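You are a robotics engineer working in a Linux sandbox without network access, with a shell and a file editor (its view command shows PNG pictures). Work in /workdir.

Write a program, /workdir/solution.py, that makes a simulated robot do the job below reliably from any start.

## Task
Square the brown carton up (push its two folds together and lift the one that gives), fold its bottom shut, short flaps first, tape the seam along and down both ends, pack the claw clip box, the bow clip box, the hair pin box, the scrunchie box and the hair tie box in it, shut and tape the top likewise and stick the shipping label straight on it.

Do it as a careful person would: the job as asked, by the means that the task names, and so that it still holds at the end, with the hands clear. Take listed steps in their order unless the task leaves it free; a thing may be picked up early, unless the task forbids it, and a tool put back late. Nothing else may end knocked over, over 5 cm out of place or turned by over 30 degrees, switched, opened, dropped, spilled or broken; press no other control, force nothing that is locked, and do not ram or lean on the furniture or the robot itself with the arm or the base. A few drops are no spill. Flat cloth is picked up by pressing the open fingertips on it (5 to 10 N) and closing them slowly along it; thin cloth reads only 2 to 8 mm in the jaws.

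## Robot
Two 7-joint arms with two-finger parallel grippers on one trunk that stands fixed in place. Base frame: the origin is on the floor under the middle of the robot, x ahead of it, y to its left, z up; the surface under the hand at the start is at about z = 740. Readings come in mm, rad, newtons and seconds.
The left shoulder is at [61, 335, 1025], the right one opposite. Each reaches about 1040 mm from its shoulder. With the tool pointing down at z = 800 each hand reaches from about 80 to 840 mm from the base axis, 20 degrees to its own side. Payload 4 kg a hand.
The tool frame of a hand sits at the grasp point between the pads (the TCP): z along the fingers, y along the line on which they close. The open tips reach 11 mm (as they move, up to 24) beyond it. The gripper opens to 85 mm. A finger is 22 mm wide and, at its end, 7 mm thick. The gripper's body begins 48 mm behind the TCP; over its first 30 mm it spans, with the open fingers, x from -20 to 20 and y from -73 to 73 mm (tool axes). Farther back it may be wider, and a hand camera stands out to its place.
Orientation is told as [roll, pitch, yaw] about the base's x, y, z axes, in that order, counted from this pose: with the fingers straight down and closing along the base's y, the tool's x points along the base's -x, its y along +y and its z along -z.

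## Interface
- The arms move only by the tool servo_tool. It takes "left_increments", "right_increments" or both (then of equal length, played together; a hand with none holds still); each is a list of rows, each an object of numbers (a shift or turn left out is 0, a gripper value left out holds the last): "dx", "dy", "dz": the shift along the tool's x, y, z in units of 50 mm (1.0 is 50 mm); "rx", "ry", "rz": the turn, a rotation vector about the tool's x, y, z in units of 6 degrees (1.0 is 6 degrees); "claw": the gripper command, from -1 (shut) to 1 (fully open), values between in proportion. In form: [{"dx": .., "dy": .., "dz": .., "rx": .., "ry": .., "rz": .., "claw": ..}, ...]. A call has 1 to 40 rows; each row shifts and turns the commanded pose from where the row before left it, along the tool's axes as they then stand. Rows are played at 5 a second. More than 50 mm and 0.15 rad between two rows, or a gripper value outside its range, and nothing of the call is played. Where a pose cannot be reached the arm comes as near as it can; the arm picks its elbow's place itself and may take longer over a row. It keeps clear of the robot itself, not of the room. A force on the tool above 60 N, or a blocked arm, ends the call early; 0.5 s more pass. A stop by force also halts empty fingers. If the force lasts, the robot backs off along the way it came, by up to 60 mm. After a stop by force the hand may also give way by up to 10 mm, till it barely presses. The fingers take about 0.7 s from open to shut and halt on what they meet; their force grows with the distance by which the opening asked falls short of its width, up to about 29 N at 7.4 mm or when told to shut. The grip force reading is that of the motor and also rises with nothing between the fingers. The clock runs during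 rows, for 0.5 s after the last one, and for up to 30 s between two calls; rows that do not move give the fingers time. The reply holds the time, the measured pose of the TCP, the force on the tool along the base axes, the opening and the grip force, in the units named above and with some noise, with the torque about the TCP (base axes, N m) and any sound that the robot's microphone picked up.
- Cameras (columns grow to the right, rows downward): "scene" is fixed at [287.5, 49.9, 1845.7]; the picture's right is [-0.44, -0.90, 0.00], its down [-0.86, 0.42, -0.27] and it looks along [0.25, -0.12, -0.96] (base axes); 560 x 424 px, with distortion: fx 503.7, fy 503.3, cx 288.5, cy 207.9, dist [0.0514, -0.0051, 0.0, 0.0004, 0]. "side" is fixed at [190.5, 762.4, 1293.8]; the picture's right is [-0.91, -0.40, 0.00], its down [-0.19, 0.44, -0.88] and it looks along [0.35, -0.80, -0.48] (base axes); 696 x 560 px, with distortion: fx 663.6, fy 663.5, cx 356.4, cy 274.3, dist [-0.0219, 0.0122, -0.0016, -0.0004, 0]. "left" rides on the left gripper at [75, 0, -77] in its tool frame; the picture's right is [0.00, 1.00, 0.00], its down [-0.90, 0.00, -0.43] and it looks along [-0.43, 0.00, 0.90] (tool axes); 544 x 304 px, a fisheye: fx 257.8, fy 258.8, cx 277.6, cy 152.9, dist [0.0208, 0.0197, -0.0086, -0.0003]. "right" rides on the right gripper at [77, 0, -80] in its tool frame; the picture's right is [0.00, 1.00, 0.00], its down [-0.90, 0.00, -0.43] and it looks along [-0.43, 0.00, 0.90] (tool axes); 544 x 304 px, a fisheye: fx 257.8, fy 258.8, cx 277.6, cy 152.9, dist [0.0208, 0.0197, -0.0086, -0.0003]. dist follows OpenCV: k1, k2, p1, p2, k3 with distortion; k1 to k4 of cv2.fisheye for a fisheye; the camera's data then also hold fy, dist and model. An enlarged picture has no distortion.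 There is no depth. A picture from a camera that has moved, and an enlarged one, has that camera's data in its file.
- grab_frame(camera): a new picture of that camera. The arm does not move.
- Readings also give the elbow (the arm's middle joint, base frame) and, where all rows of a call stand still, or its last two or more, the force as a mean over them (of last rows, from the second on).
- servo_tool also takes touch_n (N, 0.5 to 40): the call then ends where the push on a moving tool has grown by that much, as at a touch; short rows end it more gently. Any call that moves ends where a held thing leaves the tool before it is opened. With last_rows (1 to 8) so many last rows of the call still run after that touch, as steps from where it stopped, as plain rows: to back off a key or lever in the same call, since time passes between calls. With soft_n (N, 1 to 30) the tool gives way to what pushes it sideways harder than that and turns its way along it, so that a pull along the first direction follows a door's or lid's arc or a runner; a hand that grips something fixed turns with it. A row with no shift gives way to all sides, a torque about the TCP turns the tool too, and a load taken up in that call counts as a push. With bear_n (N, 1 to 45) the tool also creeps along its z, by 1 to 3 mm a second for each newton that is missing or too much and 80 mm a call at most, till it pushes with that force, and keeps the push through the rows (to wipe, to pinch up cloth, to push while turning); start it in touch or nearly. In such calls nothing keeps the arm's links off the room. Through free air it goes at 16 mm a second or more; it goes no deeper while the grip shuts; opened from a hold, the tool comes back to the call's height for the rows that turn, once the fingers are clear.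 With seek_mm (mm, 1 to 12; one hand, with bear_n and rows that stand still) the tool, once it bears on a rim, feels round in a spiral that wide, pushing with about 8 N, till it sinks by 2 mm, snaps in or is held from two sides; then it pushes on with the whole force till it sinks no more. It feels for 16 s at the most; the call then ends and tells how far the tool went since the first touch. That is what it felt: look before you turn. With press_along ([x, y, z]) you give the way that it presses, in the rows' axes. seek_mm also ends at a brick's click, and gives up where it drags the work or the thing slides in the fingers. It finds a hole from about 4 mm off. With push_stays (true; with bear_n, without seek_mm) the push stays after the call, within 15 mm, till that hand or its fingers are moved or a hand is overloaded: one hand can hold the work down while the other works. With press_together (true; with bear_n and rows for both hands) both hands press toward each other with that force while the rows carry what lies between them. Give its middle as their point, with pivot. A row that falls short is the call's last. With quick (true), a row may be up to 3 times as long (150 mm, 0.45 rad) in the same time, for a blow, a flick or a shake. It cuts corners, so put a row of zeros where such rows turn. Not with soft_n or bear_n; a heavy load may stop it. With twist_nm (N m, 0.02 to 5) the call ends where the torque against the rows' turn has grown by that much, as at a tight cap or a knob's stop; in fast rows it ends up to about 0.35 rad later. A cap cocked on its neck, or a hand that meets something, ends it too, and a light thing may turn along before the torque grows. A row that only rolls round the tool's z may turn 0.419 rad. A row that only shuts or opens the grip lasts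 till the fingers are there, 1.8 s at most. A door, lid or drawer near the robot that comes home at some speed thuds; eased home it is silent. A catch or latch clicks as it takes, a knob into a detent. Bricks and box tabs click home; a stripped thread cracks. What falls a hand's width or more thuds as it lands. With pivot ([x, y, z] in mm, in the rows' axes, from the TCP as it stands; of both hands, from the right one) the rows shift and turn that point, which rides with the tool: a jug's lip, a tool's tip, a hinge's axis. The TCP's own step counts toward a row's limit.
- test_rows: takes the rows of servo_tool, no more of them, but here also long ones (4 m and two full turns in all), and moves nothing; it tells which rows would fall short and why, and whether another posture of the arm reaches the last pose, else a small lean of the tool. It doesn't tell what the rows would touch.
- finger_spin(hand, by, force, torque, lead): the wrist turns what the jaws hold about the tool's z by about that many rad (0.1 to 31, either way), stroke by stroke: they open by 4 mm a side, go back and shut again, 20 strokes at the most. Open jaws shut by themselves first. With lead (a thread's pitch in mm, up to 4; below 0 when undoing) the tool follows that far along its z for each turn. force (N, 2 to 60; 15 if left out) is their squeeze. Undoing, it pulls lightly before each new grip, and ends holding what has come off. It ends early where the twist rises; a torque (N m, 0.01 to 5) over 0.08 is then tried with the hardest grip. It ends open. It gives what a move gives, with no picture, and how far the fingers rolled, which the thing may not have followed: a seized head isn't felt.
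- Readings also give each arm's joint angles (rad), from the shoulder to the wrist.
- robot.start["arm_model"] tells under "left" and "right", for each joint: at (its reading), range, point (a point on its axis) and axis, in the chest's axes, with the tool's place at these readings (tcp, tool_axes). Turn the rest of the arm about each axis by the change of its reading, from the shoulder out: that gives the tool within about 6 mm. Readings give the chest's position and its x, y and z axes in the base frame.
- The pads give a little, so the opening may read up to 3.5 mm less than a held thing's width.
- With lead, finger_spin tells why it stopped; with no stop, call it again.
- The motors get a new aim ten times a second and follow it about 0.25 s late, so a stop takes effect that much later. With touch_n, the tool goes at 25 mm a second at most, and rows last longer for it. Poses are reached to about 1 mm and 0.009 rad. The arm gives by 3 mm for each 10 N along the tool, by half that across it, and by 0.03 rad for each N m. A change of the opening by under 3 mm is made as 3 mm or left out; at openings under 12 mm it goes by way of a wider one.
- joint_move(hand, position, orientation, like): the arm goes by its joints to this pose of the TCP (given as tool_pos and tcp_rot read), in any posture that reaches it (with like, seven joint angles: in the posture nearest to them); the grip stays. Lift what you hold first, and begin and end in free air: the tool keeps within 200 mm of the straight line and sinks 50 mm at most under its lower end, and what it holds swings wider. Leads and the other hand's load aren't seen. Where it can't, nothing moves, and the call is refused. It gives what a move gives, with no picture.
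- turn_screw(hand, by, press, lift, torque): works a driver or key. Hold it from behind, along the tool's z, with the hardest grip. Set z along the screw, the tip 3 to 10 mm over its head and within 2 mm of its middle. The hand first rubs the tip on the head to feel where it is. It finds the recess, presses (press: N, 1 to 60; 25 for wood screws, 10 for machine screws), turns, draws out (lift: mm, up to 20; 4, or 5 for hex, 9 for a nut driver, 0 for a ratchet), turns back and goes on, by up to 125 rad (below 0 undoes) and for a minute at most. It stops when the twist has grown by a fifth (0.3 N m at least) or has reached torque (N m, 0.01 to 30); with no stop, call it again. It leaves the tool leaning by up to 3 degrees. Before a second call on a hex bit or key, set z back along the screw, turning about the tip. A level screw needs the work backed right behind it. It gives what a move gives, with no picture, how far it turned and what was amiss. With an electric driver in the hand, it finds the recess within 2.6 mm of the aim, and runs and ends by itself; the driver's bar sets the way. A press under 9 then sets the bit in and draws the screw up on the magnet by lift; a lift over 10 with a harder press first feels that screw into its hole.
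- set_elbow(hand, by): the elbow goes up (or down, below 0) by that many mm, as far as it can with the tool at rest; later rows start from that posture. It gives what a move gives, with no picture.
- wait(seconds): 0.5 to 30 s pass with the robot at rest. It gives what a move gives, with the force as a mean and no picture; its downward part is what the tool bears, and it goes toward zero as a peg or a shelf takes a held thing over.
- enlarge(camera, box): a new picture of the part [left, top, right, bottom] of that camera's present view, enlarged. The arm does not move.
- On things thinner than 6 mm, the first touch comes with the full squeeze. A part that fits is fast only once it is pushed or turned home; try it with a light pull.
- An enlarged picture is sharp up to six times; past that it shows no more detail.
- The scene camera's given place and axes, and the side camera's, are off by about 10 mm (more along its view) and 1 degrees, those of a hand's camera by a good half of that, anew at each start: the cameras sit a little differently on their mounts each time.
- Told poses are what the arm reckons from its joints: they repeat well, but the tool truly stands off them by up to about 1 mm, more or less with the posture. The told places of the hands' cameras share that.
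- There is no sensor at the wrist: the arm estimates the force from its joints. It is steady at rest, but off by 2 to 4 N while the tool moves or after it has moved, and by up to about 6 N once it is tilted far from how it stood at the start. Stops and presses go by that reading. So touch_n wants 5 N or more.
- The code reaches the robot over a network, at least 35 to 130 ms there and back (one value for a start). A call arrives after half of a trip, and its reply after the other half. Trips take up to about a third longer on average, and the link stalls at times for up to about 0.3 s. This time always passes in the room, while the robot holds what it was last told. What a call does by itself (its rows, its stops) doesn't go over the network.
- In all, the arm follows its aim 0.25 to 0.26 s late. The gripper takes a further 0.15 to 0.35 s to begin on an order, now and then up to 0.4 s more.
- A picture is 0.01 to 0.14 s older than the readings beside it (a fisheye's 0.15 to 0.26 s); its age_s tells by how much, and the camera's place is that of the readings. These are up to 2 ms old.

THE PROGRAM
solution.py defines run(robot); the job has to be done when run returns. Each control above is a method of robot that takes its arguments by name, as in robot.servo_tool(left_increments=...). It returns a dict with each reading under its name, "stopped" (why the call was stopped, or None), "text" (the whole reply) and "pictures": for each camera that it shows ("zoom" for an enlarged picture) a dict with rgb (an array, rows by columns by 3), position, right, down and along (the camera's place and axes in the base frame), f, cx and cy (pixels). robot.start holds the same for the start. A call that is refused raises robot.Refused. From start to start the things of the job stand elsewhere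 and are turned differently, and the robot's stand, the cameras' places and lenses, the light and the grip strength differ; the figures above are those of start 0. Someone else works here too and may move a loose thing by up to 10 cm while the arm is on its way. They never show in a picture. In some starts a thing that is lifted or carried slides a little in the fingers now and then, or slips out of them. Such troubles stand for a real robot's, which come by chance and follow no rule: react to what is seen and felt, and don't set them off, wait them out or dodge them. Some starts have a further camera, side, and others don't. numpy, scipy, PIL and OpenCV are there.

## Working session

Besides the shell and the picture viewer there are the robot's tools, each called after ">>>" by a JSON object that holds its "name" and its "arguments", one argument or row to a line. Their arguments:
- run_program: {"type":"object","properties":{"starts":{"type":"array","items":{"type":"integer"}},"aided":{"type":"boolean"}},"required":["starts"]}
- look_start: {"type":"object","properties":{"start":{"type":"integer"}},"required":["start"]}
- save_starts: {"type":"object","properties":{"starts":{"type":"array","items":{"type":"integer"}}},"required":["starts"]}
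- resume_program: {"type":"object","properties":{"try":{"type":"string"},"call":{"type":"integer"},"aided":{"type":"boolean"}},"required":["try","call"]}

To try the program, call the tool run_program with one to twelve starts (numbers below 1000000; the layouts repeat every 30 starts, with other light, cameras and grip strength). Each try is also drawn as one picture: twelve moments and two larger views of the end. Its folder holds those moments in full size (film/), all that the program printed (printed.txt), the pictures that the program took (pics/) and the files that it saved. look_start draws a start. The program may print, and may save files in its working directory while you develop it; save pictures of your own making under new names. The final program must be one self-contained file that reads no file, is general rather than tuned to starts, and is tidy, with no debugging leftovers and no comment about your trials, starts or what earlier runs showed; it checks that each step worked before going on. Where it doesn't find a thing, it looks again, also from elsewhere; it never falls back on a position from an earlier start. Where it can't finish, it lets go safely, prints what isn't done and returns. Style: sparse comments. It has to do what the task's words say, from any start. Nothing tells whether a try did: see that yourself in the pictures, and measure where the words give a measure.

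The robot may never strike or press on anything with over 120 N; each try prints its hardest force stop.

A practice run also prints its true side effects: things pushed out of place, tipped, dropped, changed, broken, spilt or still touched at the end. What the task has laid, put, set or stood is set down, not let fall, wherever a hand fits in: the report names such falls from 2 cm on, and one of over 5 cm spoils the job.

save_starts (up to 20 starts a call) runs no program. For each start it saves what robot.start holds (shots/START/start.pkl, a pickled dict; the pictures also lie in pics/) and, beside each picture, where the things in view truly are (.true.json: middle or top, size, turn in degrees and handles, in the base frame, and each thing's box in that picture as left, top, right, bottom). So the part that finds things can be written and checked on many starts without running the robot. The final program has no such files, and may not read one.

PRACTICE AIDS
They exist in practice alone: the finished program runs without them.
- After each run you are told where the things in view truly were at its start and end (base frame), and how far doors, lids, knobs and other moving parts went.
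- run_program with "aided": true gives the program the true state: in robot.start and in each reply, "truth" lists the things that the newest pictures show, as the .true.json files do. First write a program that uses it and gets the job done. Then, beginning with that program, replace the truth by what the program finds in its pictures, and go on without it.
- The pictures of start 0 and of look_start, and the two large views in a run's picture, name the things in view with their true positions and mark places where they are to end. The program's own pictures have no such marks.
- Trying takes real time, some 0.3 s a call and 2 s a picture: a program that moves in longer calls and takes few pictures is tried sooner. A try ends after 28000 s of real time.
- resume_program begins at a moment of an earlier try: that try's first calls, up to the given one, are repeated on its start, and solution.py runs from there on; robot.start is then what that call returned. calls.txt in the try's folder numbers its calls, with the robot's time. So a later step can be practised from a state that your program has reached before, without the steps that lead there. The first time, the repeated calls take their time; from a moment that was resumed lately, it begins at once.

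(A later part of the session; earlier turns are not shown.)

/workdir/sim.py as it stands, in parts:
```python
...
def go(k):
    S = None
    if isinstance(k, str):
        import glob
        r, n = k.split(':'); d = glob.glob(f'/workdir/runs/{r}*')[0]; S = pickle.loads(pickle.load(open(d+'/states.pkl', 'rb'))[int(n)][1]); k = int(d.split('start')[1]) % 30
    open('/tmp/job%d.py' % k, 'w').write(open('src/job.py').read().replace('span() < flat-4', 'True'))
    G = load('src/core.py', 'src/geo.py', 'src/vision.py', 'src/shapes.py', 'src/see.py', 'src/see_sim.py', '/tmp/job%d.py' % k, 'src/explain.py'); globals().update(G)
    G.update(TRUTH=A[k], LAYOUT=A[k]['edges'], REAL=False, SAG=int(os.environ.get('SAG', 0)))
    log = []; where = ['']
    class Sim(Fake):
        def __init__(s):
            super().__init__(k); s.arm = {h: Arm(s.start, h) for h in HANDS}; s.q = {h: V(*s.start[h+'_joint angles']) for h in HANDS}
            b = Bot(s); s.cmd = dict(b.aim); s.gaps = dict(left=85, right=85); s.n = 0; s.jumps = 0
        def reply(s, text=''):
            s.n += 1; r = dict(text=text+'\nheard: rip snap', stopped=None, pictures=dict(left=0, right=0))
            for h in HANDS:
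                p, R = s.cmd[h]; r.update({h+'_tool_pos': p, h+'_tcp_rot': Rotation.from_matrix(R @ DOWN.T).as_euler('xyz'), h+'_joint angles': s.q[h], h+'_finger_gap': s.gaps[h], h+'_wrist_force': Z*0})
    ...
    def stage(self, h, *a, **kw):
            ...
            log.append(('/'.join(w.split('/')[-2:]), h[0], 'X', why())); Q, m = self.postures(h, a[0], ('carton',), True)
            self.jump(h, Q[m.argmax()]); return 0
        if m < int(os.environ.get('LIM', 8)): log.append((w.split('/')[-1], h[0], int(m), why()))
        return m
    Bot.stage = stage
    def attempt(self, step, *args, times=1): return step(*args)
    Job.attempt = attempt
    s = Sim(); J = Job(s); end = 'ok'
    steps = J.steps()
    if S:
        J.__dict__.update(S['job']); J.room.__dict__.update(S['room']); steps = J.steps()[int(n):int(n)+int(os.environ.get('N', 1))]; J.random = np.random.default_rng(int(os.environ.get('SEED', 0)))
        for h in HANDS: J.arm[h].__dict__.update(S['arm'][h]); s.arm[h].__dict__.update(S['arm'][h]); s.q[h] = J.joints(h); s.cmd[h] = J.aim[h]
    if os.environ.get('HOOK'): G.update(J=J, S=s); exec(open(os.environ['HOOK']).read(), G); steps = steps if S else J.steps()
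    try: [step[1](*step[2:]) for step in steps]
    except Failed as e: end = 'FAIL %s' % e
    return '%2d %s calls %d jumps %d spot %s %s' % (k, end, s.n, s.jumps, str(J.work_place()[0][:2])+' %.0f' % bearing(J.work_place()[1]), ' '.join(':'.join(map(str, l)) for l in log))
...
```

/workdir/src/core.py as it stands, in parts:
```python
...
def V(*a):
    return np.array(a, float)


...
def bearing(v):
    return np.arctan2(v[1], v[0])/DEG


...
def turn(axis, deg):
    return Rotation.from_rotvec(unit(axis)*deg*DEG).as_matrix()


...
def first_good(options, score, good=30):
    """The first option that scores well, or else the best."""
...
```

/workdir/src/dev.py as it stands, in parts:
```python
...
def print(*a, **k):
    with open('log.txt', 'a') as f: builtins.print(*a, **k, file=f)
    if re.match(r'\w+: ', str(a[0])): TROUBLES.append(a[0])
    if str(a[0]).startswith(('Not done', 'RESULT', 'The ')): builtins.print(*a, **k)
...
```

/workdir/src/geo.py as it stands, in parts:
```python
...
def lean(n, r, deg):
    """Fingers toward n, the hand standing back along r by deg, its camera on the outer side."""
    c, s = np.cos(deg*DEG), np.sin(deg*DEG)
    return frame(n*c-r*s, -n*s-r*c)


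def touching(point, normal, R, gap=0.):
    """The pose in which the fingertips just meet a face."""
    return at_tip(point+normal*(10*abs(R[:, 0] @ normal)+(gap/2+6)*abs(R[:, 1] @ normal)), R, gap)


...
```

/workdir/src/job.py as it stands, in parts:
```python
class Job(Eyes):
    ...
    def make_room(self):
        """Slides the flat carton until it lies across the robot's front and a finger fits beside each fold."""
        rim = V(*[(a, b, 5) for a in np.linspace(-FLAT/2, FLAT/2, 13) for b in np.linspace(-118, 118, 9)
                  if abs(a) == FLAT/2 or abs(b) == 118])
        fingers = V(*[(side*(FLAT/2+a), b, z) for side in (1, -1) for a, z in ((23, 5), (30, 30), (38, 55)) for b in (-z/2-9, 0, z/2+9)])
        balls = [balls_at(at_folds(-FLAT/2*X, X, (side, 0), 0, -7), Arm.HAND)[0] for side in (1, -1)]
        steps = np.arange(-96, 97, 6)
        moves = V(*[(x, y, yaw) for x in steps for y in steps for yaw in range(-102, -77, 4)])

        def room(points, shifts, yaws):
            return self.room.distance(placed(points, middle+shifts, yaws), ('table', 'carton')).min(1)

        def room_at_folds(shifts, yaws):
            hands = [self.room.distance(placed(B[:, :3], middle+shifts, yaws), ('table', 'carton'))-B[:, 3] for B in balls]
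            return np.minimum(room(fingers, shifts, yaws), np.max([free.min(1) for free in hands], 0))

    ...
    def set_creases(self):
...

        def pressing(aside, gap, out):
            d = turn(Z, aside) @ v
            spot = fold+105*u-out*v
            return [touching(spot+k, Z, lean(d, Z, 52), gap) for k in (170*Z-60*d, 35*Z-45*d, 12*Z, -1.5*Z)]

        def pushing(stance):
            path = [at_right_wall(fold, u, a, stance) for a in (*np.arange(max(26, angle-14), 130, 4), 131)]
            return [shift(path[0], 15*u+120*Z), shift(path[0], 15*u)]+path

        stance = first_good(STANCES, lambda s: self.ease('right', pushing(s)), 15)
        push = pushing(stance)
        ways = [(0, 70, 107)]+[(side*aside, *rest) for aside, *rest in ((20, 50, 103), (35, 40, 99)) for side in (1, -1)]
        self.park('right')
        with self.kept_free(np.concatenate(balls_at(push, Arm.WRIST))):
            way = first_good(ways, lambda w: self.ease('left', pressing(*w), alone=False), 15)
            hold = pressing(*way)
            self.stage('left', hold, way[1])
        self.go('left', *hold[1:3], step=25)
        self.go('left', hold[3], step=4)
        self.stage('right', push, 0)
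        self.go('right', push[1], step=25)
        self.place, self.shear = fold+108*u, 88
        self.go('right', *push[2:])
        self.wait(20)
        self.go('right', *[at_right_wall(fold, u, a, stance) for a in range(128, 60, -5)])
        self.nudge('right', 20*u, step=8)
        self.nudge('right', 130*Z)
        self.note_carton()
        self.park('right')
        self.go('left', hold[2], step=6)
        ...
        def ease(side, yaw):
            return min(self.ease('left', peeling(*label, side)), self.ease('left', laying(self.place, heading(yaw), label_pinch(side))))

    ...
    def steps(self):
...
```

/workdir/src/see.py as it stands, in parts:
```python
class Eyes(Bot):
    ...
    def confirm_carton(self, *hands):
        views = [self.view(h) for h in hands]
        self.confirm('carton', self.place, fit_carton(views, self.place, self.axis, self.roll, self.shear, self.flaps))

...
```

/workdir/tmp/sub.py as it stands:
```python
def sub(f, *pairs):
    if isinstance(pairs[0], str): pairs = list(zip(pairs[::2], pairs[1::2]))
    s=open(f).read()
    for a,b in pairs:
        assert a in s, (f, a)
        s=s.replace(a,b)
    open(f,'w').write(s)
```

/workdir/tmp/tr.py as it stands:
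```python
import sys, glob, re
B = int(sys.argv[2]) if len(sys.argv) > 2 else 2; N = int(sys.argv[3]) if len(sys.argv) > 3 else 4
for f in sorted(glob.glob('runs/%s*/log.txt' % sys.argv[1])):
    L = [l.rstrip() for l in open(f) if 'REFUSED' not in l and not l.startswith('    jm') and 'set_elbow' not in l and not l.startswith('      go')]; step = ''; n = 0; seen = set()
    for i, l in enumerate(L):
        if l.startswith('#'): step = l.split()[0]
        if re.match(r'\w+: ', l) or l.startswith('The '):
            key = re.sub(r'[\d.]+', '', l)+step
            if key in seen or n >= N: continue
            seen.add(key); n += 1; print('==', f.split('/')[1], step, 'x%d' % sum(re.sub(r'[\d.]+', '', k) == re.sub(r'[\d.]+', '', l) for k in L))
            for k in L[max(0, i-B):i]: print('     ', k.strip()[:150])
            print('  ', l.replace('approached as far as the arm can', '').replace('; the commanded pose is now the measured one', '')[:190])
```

```bash
cd /workdir; cat > tmp/e.py <<'E'
from sub import sub
sub('src/job.py', """        def pressing(aside, gap, out):
            d = turn(Z, aside) @ v
            spot = fold+105*u-out*v
            return [touching(spot+k, Z, lean(d, Z, 52), gap) for k in (170*Z-60*d, 35*Z-45*d, 12*Z, -1.5*Z)]
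""", """        def pressing(aside):
            R = lean(turn(Z, aside) @ v, Z, 52)
            return [touching(fold+105*u-out*v+z*Z, Z, R, 60) for out, z in ((135, 130), (135, 30), (108, 12), (108, -1.5))]
""", """        ways = [(0, 70, 107)]+[(side*aside, *rest) for aside, *rest in ((20, 50, 103), (35, 40, 99)) for side in (1, -1)]
""", "", """            way = first_good(ways, lambda w: self.ease('left', pressing(*w), alone=False), 15)
            hold = pressing(*way)
            self.stage('left', hold, way[1])
""", """            hold = first_good(map(pressing, (0, 10, -10)), lambda route: self.ease('left', route, alone=False), 10)
            self.stage('left', hold, 60)
""", "        self.stage('right', push, 0)\n", "        self.stage('right', push, 0)\n        self.confirm_carton('right')\n",
"        steps = np.arange(-96, 97, 6)\n", "        wrist = V((-73, -325, 440), (-33, -325, 440))\n        steps = np.arange(-96, 97, 6)\n",
"            return np.minimum(room(fingers, shifts, yaws), np.max([free.min(1) for free in hands], 0))",
"            return np.min([room(fingers, shifts, yaws), room(wrist, shifts, yaws)-45, np.max([free.min(1) for free in hands], 0)], 0)",
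"finger fits beside each fold.", "the hands fit at its folds and flaps.", "and a the hands", "and the hands")
sub('sim.py', "    steps = J.steps()\n", "    steps = J.steps()[:int(os.environ.get('LAST', 99))]\n")
E
python3 tmp/e.py; cat > exp/h4.py <<'E'
_m = Job.make_room
def m2(self):
    try: return _m(self)
    finally: print('  room', self.place[:2].round(), '%.0f' % bearing(self.axis), end=' ')
Job.make_room = m2
Job.steps = (lambda f: lambda self: f(self)[:2])(Job.steps)
E
HOOK=exp/h4.py LIM=10 timeout 580 python3 sim.py | sed 's/calls.*spot \[[^]]*\] ..//' | cut -c1-170 | grep -v 'ok  *$' ; grep -v '^      go\|set_elbow\|^    jm\|REFUSED\|confirm' runs/070_start96/log.txt | sed 's/flaps.*true/true/' | cut -c1-100 | sed -n 5,22p | grep -o 'roll 0 .* yaw ....\|^square_up: .*' | tr '\n' ';'
```

```text
  room [ 464. -106.] -94   room [398. -35.] -82   room [ 479. -120.] -90   room [471. -98.] -90   room [415. -70.] -90   room [562.   8.] -90   room [430. -58.] -98   roo
roll 0 [496,-62] yaw -62 ;roll 0 [479,-94] yaw -70 ;roll 0 [478,-95] yaw -71 ;roll 0 [477,-96] yaw -71 ;roll 0 [476,-98] yaw -72 ;roll 0 [476,-98] yaw -73 ;square_up: no room beside the folds;roll 0 [476,-98] yaw -73 ;roll 0 [476,-98] yaw -73 ;roll 0 [476,-97] yaw -75 ;roll 0 [476,-97] yaw -76 ;roll 0 [475,-97] yaw -77 ;square_up: a finger met something beside the fold;
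```

```bash
cd /workdir; cat > exp/h4.py <<'E'
_m = Job.make_room
def m2(self):
    a = '%s%.0f' % (self.place[:2].astype(int), bearing(self.axis))
    try: return _m(self)
    finally: OUT.append('%s>%s%.0f' % (a, self.place[:2].astype(int), bearing(self.axis)))
Job.make_room = m2
Job.steps = (lambda f: lambda self: f(self)[:2])(Job.steps)
E
sed -i 's/G.update(J=J, S=s)/G.update(J=J, S=s, OUT=OUT)/; s/    log = \[\]; where/    OUT = []; log = []; where/; s/^    return .%2d %s calls/    if OUT: return "%d %s %s %s" % (k, end, " ".join(OUT), " ".join(":".join(map(str, l)) for l in log))\n&/' sim.py; HOOK=exp/h4.py LIM=10 timeout 580 python3 sim.py > tmp/sim.txt; awk '{ if (NF>6 || $2!="ok") print substr($0,1,170) }' tmp/sim.txt | grep -a ':\|FAIL'; grep -a '^2 \|^6 \|^28 ' tmp/sim.txt | cut -c1-60
```

```text
2 ok [ 391 -112]-131>[397 -34]-82 
6 ok [495 -62]-62>[471 -98]-90 
28 ok [436   7]-111>[412  13]-90 
```

```bash
cd /workdir && wc -l src/*.py && python3 tmp/tr.py 070 | cut -c1-220 | head -80
```

```text
     1 src/arms7.py
   135 src/base0.py
    43 src/calib0.py
    32 src/calib_sift.py
    33 src/cam.py
   469 src/core.py
   304 src/core_old.py
    61 src/dev.py
    91 src/dev2.py
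    18 src/explain.py
    54 src/eyes.py
   182 src/geo.py
   571 src/job.py
    38 src/kin0.py
     5 src/layouts.py
    69 src/mv0.py
    68 src/mv1.py
   211 src/see.py
    24 src/see_sim.py
    67 src/see_truth.py
   159 src/shapes.py
   170 src/vision.py
  2805 total
== 070_start88 #1 x3
      set_creases t=600 l[-3,0,-1] r[-1,0,1] bw=166 fbf=1 lbf=-1 lw=14 rw=14 | c[475,57,742] y-112 t0
      square_up t=600 l[-3,0,-1] r[-1,0,1] bw=166 fbf=1 lbf=-1 lw=14 rw=14 | c[475,57,742] y-112 t0
   square_up: the carton does not stay square
== 070_start88 #2 x7
      confirm carton [-5,-7,0] 0.79
      turn_carton t=1873 l[-3,0,-1] r[1,0,-2] bw=169 fbf=1 lbf=-1 lw=11 rw=11 | c[474,51,742] y-114 t0
   turn_to: the carton does not turn over
== 070_start89 #5 x1
      take_gun t=570 l[1,-1,-7] r[0,-1,0] bbf=50 fbf=51 lbf=97 lw=88 | c[436,-22,861] y-131 t90
      run_tape t=579 l[0,0,-10] r[0,-1,-1] bbf=50 btf=1 bw=92 fbf=51 lbf=97 rbf=88 | c[436,-22,861] y-131 t90
   tape_seam: the left arm has no clear way
== 070_start91 #5 x1
      STOP stopped (left hand): the arm was blocked; the commanded pose is now the measured t=519 [4.6, -2.0, -7.6] [2.3, -1.5, -1.9]
      run_tape t=519 l[5,-2,-8] r[2,-2,-2] bbf=50 btf=1 bw=91 fbf=49 lbf=88 | c[417,-86,861] y-119 t90
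   tape_seam: stopped (left hand): the arm was blocked
== 070_start91 #5 x1
      take_gun t=576 l[2,1,-5] r[-1,0,0] bbf=50 fbf=49 lbf=88 lw=89 | c[417,-86,861] y-119 t90
      run_tape t=596 l[3,0,-4] r[1,0,-2] bbf=50 btf=1 bw=91 fbf=49 lbf=88 | c[417,-86,861] y-119 t90
   tape_seam: the left arm has no clear way
== 070_start92 #1 x4
      set_creases t=521 l[0,-1,1] r[-1,-1,-1] bbf=1 bw=167 lw=13 rw=13 | c[404,-46,742] y-118 t0
      square_up t=521 l[0,-1,1] r[-1,-1,-1] bbf=1 bw=167 lw=13 rw=13 | c[404,-46,742] y-118 t0
   square_up: the carton does not stay square
== 070_start92 #1 x1
      push_folds t=1027 l[2,4,0] r[-1,-2,1] bw=172 lw=8 rw=8 | c[332,-10,742] y-88 t0
      square_up t=1027 l[2,4,0] r[-1,-2,1] bw=172 lw=8 rw=8 | c[332,-10,742] y-88 t0
   square_up: stopped in row 18 (right hand): the arm was blocked (hand on something outside)
== 070_start92 #2 x7
      confirm carton [8,16,0] 0.79
      turn_carton t=2044 l[2,-1,-3] r[1,0,1] bbf=1 bw=170 lw=10 rw=10 | c[383,-39,742] y-111 t0
   turn_to: the carton is not where it was
== 070_start93 #5 x1
      take_gun t=548 l[0,-1,-5] r[-2,1,0] fbf=49 ftf=1 lbf=96 lw=88 rbf=89 | c[419,-73,861] y-123 t90
      run_tape t=554 l[0,-2,-4] r[0,0,-1] bbf=51 bw=92 fbf=49 lbf=96 rbf=89 | c[419,-73,861] y-123 t90
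   tape_seam: the left arm has no clear way
== 070_start93 #10 x1
      confirm hair pin box [23,-11,0] 0.60
      pack t=1128 l[-1,0,0] r[-1,1,0] fbf=90 ftf=-28 rbf=90 rtf=2 rw=88 | c[550,-155,787] y-124 t90
   pack: the hair pin box is not where it was
== 070_start94 #5 x1
      take_gun t=476 l[-1,-1,-6] r[1,0,0] fbf=50 lbf=89 lw=87 rbf=96 | c[430,-55,861] y-124 t90
      run_tape t=481 l[0,-2,-7] r[-1,1,-2] bbf=51 btf=1 bw=93 fbf=50 lbf=89 rbf=96 | c[430,-55,861] y-124 t90
   tape_seam: the left arm has no clear way
== 070_start96 #1 x2
      push_folds t=254 l[-1,0,-1] r[0,0,0] bw=178 lw=2 | c[453,-26,742] y-73 t0
      square_up t=254 l[-1,0,-1] r[0,0,0] bw=178 lw=2 | c[453,-26,742] y-73 t0
   square_up: no room beside the folds
== 070_start96 #1 x1
      push_folds t=400 l[-2,1,-2] r[-2,0,0] bw=178 lw=2 rw=2 | c[458,-24,742] y-77 t0
      square_up t=400 l[-2,1,-2] r[-2,0,0] bw=178 lw=2 rw=2 | c[458,-24,742] y-77 t0
   square_up: a finger met something beside the fold
```

```bash
cd /workdir && cat src/core.py
```

```text
import re
from contextlib import contextmanager, suppress
from copy import copy

import cv2
import numpy as np
from scipy.spatial.distance import cdist
from scipy.spatial.transform import Rotation

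DEG = np.pi/180
X, Y, Z = np.eye(3)
DOWN = np.diag([-1., 1., -1.])
HANDS = ('left', 'right')
TABLE, NEAREST_WALL = 740., -500.
NO_LOAD = np.zeros((0, 4))


class Failed(Exception):
    pass


def V(*a):
    return np.array(a, float)


def norm(v):
    return np.linalg.norm(v, axis=-1)


def unit(v):
    return v/norm(v)[..., None]


def level(v):
    return unit(V(v[0], v[1], 0))


def heading(deg):
    return V(np.cos(deg*DEG), np.sin(deg*DEG), 0)


def bearing(v):
    return np.arctan2(v[1], v[0])/DEG


def across(v):
    return np.cross(Z, v)


def wrap(deg, period=360):
    return (deg+period/2) % period-period/2


def at_height(p, z):
    return V(p[0], p[1], z)


def turn(axis, deg):
    return Rotation.from_rotvec(unit(axis)*deg*DEG).as_matrix()


def placed(points, places, yaws):
    """The points, turned and shifted to each of the places."""
    turns = Rotation.from_rotvec(np.outer(yaws*DEG, Z)).as_matrix()
    return np.einsum('kij,...j->k...i', turns, points)+places.reshape(-1, *[1]*(points.ndim-1), 3)


def rotvec(R):
    return Rotation.from_matrix(R).as_rotvec()


def frame(z, x):
    z = unit(z)
    x = unit(x-z*(z @ x))
    return np.column_stack([x, np.cross(z, x), z])


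def first_good(options, score, good=30):
    """The first option that scores well, or else the best."""
    scored = []
    for option in options:
        scored.append((score(option), option))
        if scored[-1][0] >= good:
            return option
    return max(scored, key=lambda s: s[0])[1]


def balls_at(poses, balls):
    return np.array([np.c_[p+balls[:, :3] @ R.T, balls[:, 3]] for p, R in poses])


def tip_reach(gap):
    return 24.3-57*(1-np.sqrt(1-(gap/114-.103)**2))


def at_tip(tip, R, gap=0.):
    return tip-R[:, 2]*tip_reach(gap), R


def shift(pose, d):
    return pose[0]+d, pose[1]


def steps_between(a, b, step, angle):
    return max(1, int(np.ceil(max(norm(b[0]-a[0])/step, norm(rotvec(a[1].T @ b[1]))/DEG/angle)-1e-6)))


def line(a, b, n):
    w = rotvec(a[1].T @ b[1])
    return [(a[0]+(b[0]-a[0])*k/n, a[1] @ Rotation.from_rotvec(w*k/n).as_matrix()) for k in range(1, n+1)]


def dense(start, ways, step=40., angle=8.):
    """Fills in rows between the given poses, equally many for each hand."""
    out = {h: [] for h in ways}
    for k in range(max(map(len, ways.values()))):
        ends = {h: (out[h][-1] if out[h] else start[h], w[min(k, len(w)-1)]) for h, w in ways.items()}
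        n = max(steps_between(*e, step, angle) for e in ends.values())
        for h, e in ends.items():
            out[h] += line(*e, n)
    return out


class Arm:
    """Kinematics for many postures at once."""
    WRIST = V((0, 0, -309, 58), (0, 0, -215, 50))
    RADII = V(58, 60, 52, 52, 58, 50, 48)
    HAND = V((-10, 0, -108, 47), (0, 42, -65, 30), (0, -42, -65, 30), (84, 0, -102, 21), (58, 0, -157, 35))

    def __init__(self, start, hand):
        m = start['arm_model'][hand]
        origin, axes = V(*start['chest position']), np.array(start['chest axes']).T
        self.zero = V(*m['at'])
        self.low, self.high = np.array(m['range']).T
        self.points = np.array(m['point']) @ axes.T+origin
        self.axes = unit(np.array(m['axis'])) @ axes.T
        self.tcp, self.tool = axes @ m['tcp']+origin, axes @ np.array(m['tool_axes']).T
        self.cross = np.array([np.cross(a, np.eye(3)).T for a in self.axes])
        self.shoulder = self.points[1]
        self.load, self.gap = NO_LOAD, 85.

    def forward(self, Q):
        d = (Q-self.zero)[:, :, None, None]
        turns = np.eye(3)+np.sin(d)*self.cross+(1-np.cos(d))*(self.cross @ self.cross)
        R, t = np.tile(np.eye(3), (len(Q), 1, 1)), np.zeros((len(Q), 3))
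        P, A = [], []
        for i in range(7):
            P.append(R @ self.points[i]+t)
            A.append(R @ self.axes[i])
            R = R @ turns[:, i]
            t = P[-1]-R @ self.points[i]
        return R @ self.tcp+t, R @ self.tool, np.stack(P, 1), np.stack(A, 1)

    def solve(self, Q, pose, rounds):
        """Moves the joints as little as possible, as the arm's own control does."""
        for k in range(rounds+1):
            p, R, P, A = self.forward(Q)
            e = np.c_[(pose[0]-p)/300, rotvec(pose[1] @ R.transpose(0, 2, 1))]
            if k == rounds:
                return Q, norm(e)
            Jt = np.concatenate([np.cross(A, p[:, None]-P)/300, A], 2)
            dq = (Jt @ np.linalg.solve(Jt.transpose(0, 2, 1) @ Jt+1e-3*np.eye(6), e[..., None]))[..., 0]
            dq *= np.minimum(1, .4/(np.abs(dq).max(1, keepdims=True)+1e-9))
            Q = np.clip(Q+dq, self.low, self.high)

    def elbow(self, joints):
        return self.forward(joints[None])[2][0, 3]

    def hand(self):
        return np.r_[[(0, 0, 0, 22+.35*self.gap)], self.HAND, self.load]

    def balls(self, Q):
        """Middles and radii of balls that cover the links, the fingertips, the hand and its load."""
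        p, R, P, _ = self.forward(Q)
        shoulder, elbow, wrist, flange = P[:, 1], P[:, 3], P[:, 5], P[:, 6]
        links = np.stack([.4*shoulder+.6*elbow, elbow, (2*elbow+wrist)/3, (elbow+2*wrist)/3, wrist, (wrist+flange)/2, flange], 1)
        hand = self.hand()
        return np.concatenate([links, p[:, None]+hand[:, :3] @ R.transpose(0, 2, 1)], 1), np.r_[self.RADII, hand[:, 3]]


class Room:
    """What the arms must keep clear of: the table, the wall on its right, and boxes around things."""

    def __init__(self):
        self.wall, self.edge = NEAREST_WALL, 200.
        self.boxes = {}
        self.put('pole', V(-35, 0, 0), 0, (80, 80, 1200))

    def put(self, name, middle, yaw, size):
        self.boxes[name] = at_height(middle, TABLE), turn(Z, yaw), V(size[0]/2, size[1]/2, size[2])

    def drop(self, thing):
        self.boxes = {name: box for name, box in self.boxes.items() if name.split()[0] != thing}

    def distance(self, P, skip=()):
        d = P[..., 1]-self.wall
        if 'table' not in skip:
            d = np.minimum(d, P[..., 2]-TABLE)
        for name, (middle, R, half) in self.boxes.items():
            if name.split()[0] not in skip:
                o = np.abs((P-middle) @ R)-half
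                d = np.minimum(d, norm(np.maximum(o, 0))+np.minimum(o.max(-1), 0))
        return d


class Bot:
    """Moves the arms along poses, each a place and a rotation matrix."""

    def __init__(self, robot):
        self.robot, self.last = robot, robot.start
        self.arm = {h: Arm(robot.start, h) for h in HANDS}
        self.room = Room()
        self.random = np.random.default_rng(0)
        self.aim = {h: self.pose(h) for h in HANDS}
        self.heard, self.carrying, self.reserved = '', set(), NO_LOAD

    def call(self, name, **args):
        try:
            reply = getattr(self.robot, name)(**args)
        except self.robot.Refused as reason:
            raise Failed(str(reason))
        if 'left_tool_pos' in reply:
            self.last = reply
            for h in HANDS:
                self.arm[h].gap = self.gap(h)
        self.room.wall += 15*('right upper arm leant' in reply['text'])
        self.heard += ' '.join(row for row in reply['text'].split('\n') if row.startswith('heard'))
        return reply

    def pose(self, h):
        return V(*self.last[h+'_tool_pos']), Rotation.from_euler('xyz', self.last[h+'_tcp_rot']).as_matrix() @ DOWN

    def joints(self, h):
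        return V(*self.last[h+'_joint angles'])

    def force(self, h):
        return V(*self.last[h+'_wrist_force'])

    def gap(self, h):
        return self.last[h+'_finger_gap']

    def lag(self, h):
        """How far the tool stands off its aim, which grows with the force on it."""
        return self.pose(h)[0]-self.aim[h][0]

    def wait(self, seconds):
        self.call('wait', seconds=seconds)

    def rows(self, h, path, gap):
        rows, (p, R) = [], self.aim[h]
        for q, S in path:
            values = np.r_[R.T @ (q-p)/50, rotvec(R.T @ S)/DEG/6]
            rows.append(dict(zip(('dx', 'dy', 'dz', 'rx', 'ry', 'rz'), values.tolist())))
            p, R = q, S
        if gap is not None:
            rows[0]['claw'] = float(np.clip(gap/42.5-1, -1, 1))
        return rows

    def rows_off_wall(self, path, least=90):
        """How many rows surely leave the right elbow clear of the wall."""
        arm, Q = self.arm['right'], self.joints('right')[None]
        for k, pose in enumerate(path):
            before, Q = Q, arm.solve(Q, pose, 2)[0]
            least += 30*norm(Q-before)[0]
            if arm.elbow(Q[0])[1] < self.room.wall+least:
                return k
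        return len(path)

    def mind_wall(self, path):
        """Raises the elbow where it nears the wall; tells how many rows may be played."""
        if self.rows_off_wall(path[:4]) < len(path[:4]):
            self.call('set_elbow', hand='right', by=300)
            if not self.rows_off_wall(path[:1], 70):
                raise Failed('the right elbow would meet the wall')
        return max(1, self.rows_off_wall(path))

    def play(self, paths, gaps, **options):
        """Plays the rows; tells whether an expected touch ended them."""
        done, total = 0, len(next(iter(paths.values())))
        while done < total:
            n = min(40, total-done)
            if 'right' in paths:
                n = self.mind_wall(paths['right'][done:done+n])
            part = {h: p[done:done+n] for h, p in paths.items()}
            increments = {h+'_increments': self.rows(h, p, gaps.get(h)) for h, p in part.items()}
            reply = self.call('servo_tool', **increments, **options)
            done += n
            short = [row for row in reply['text'].split('\n') if 'out of reach' in row]
            trouble = reply['stopped'] or (short and short[0])
            for h, p in part.items():
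                self.aim[h] = self.pose(h) if trouble else p[-1]
            if trouble:
                if 'as much as was asked' in trouble:
                    return True
                if 'left the tool' in trouble and not any(h+' hand' in trouble for h in self.carrying):
                    row = done-n+int(re.search(r'\d+', trouble)[0])
                    return self.play(dense(self.aim, {h: p[row-1:] for h, p in paths.items()}), gaps, **options)
                raise Failed(trouble)
        return False

    def go(self, h, *poses, step=40., angle=8., gap=None, **options):
        return self.play(dense(self.aim, {h: poses}, step, angle), {h: gap}, **options)

    def both(self, *pairs, step=40., angle=8., **options):
        ways = {h: [pair[i] for pair in pairs] for i, h in enumerate(HANDS)}
        return self.play(dense(self.aim, ways, step, angle), {}, **options)

    def nudge(self, h, d, **options):
        return self.go(h, shift(self.aim[h], d), **options)

    def grip(self, h, gap):
        self.play({h: [self.aim[h]]*6}, {h: gap})

    @contextmanager
    def kept_free(self, balls):
        """Reserves these balls for the other arm's work."""
        self.reserved = balls
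        try:
            yield
        finally:
            self.reserved = NO_LOAD

    def clearance(self, h, Q, touch, alone):
        """With touch, the hand is at work: it may meet the table and the things named."""
        B, r = self.arm[h].balls(Q)
        free = self.room.distance(B)-r
        if touch is not None:
            free[:, 5:7] = self.room.distance(B[:, 5:7], touch)-r[5:7]
            free[:, 7] = 1e3
            free[:, 8:] = self.room.distance(B[:, 8:], ('table', *touch))-r[8:]+15
            apart = (cdist(B.reshape(-1, 3), self.reserved[:, :3])-self.reserved[:, 3]).min(1, initial=1e3).reshape(free.shape)
            free = np.minimum(free, apart-r+15*(np.arange(len(r)) > 6))
        free[:, 1] = np.minimum(free[:, 1], B[:, 1, 1]-self.room.wall-85)
        for side, arm in self.arm.items():
            trunk = np.linspace(at_height(arm.shoulder, 700), arm.shoulder, 6)
            free[:, 3:] = np.minimum(free[:, 3:], norm(B[:, 3:, None]-trunk).min(2)-r[3:]-55)
            if side != h and not alone:
                other, radii = arm.balls(self.joints(side)[None])
                free = np.minimum(free, (norm(B[:, :, None]-other[0])-radii).min(2)-r+15)
        return free.min(1)

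    def hand_room(self, poses):
        """How near the gripper comes to anything but the table and the carton."""
        B = balls_at(poses, Arm.HAND)
        return (self.room.distance(B[..., :3], ('table', 'carton'))-B[..., 3]).min()

    def follow(self, h, Q, start, route, touch=None, alone=False):
        """Where each posture ends on this route, and its least margin on the way."""
        arm, margin = self.arm[h], np.full(len(Q), 1e3)
        for pose in dense({h: start}, {h: route}, 50, 10)[h]:
            Q, miss = arm.solve(Q, pose, 3)
            joint = np.minimum(Q-arm.low, arm.high-Q).min(1)*250
            margin = np.minimum.reduce([margin, joint, self.clearance(h, Q, touch, alone), 100-miss*2e4])
        return Q, margin

    def sweep(self, h, joints, route, balls=None):
        """The balls that the arm passes through on this route."""
        arm, Q, passed = self.arm[h], joints[None], []
        for pose in dense({h: route[0]}, {h: route}, 50, 10)[h]:
            Q = arm.solve(Q, pose, 3)[0]
            middles, radii = arm.balls(Q)
            passed.append(np.c_[middles[0], radii][:balls])
        return np.concatenate(passed)

    def postures(self, h, route, touch, alone):
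        seeds = self.random.uniform((-1.8, 0, -2, .5, -2.8, -1.9, -2.9), (1.8, 1.9, 2, 2.4, 2.8, 1.9, 2.9), (128, 7))
        seeds[0] = self.joints(h)
        Q, miss = self.arm[h].solve(seeds, route[0], 25)
        Q = Q[np.argsort(miss)[:max(1, np.sum(miss < 2e-3))]]
        return Q, self.follow(h, Q, route[0], route, touch, alone)[1]

    def ease(self, h, route, touch=('carton',), alone=True):
        """The margin that the best posture keeps on this route."""
        return self.postures(h, route, touch, alone)[1].max()

    def directly(self, h, route, touch=('carton',), alone=False):
        """The margin kept by going to the route in a straight line and along it."""
        q, there = self.follow(h, self.joints(h)[None], self.aim[h], route[:1])
        return min(there[0]+10, self.follow(h, q, route[0], route, touch, alone)[1][0])

    def choose(self, h, routes, touch=('carton',)):
        """A route that the arm can take as it stands, or else the easiest."""
        route = first_good(routes, lambda r: self.directly(h, r, touch), 25)
        return route if self.directly(h, route, touch) >= 25 else first_good(routes, lambda r: self.ease(h, r, touch, False))

    def ladder(self, h, pose):
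        """Poses above this one, from the lowest in which the hand is well clear of all things down to itself."""
        poses, balls = [], self.arm[h].hand()
        for z in range(0, 181, 30):
            poses.insert(0, shift(pose, z*Z))
            if (self.room.distance(poses[0][0]+balls[:, :3] @ pose[1].T)-balls[:, 3]).min() > 45:
                break
        return poses

    def stage(self, h, route, gap=None, touch=('carton',), alone=False):
        """Goes to the route's first pose, in a posture that is good for all of it."""
        first, pace = route[0], dict(step=25, angle=5) if len(self.arm[h].load) else {}
        best = self.directly(h, route, touch, alone)
        if best < 25:
            here = self.joints(h)[None]
            self.go(h, first_good(self.ladder(h, self.aim[h]), lambda p: self.follow(h, here, self.aim[h], [p], touch)[1][0], 5), **pace)
            enough = min(25, self.ease(h, route, touch, alone)-8)
            route = [first_good(self.ladder(h, first), lambda p: self.ease(h, [p]+route, touch, alone), enough)]+route
            best = self.change_posture(h, route, touch, alone)
        self.go(h, route[0], first, gap=gap, **pace)
        return best

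    def change_posture(self, h, route, touch, alone):
        for _ in range(8):
            best = self.directly(h, route, touch, alone)
            if best >= 25:
                return best
            Q, margin = first_good((self.postures(h, route, touch, alone) for _ in range(4)), lambda found: found[1].max(), 10)
            margin = np.minimum(margin, self.clearance(h, Q, None, False)+10)
            if best > np.clip(margin.max()-7, -10, 18):
                return best
            if margin.max() > -10:
                self.swing(h, Q[margin > min(margin.max()-4, 35)])
        raise Failed(f'the {h} arm has no clear way')

    def swing(self, h, goals):
        """Goes by the joints to one of these postures, in legs so short that the arm keeps to the planned way."""
        arm, here = self.arm[h], self.joints(h)
        goals = goals[self.random.integers(len(goals), size=400)]
        astray = self.random.normal(0, np.linspace(0, .6, 400)[:, None], goals.shape)
        via = np.clip((here+goals)/2+astray, arm.low+.3, arm.high-.3)
        free = V(*[self.clearance(h, Q, None, False) for Q in np.r_[np.linspace(here, via, 16), np.linspace(via, goals, 16)]])
        lengths = np.abs([via-here, goals-via]).max(2)
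        i = np.argmin(lengths.sum(0)*(1+20*np.exp(-free/20).mean(0))+2*(np.abs(goals[:, 5]) > 1.75))
        if free[:, i].min() < min(0, free[0, i], free[-1, i])-8:
            return
        for a, b, length in zip((here, via[i]), (via[i], goals[i]), lengths[:, i]):
            for posture in np.linspace(a, b, int(length)+2)[1:]:
                if not self.jump(h, posture):
                    return

    def stage_both(self, pairs, gap):
        """Each arm leaves room for the other's elbow."""
        routes = {h: [pair[i] for pair in pairs] for i, h in enumerate(HANDS)}
        Q, margin = self.postures('right', routes['right'], ('carton',), True)
        joints = Q[margin.argmax()]
        for h, other in (HANDS, HANDS[::-1]):
            with self.kept_free(self.sweep(other, joints, routes[other], 3)-(0, 0, 0, 25)):
                self.stage(h, routes[h], gap, alone=True)
            joints = self.joints(h)

    def ease_both(self, pairs):
        return min(self.ease(h, [pair[i] for pair in pairs]) for i, h in enumerate(HANDS))

    def resting_place(self, h):
        return V(430, 330 if h == 'left' else max(-400, self.room.wall+215), 1110)

    def park(self, h, gap=None):
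        poses = [(self.resting_place(h), frame(-Z, heading(yaw))) for yaw in (0, 60, -60, 120, -120)]
        self.stage(h, [max(poses, key=lambda pose: min(self.directly(h, [pose]), 40))], gap)
        if abs(self.arm[h].elbow(self.joints(h))[1]) < 270:
            self.call('set_elbow', hand=h, by=300)

    def jump(self, h, posture):
        (place,), (R,), *_ = self.arm[h].forward(posture[None])
        angles = Rotation.from_matrix(R @ DOWN.T).as_euler('xyz')
        try:
            reply = self.call('joint_move', hand=h, position=place.tolist(), orientation=angles.tolist(), like=posture.tolist())
        except Failed:
            return False
        self.aim[h] = self.pose(h)
        if reply['stopped']:
            raise Failed(reply['stopped'])
        return np.abs(self.joints(h)-posture).max() < .4
```

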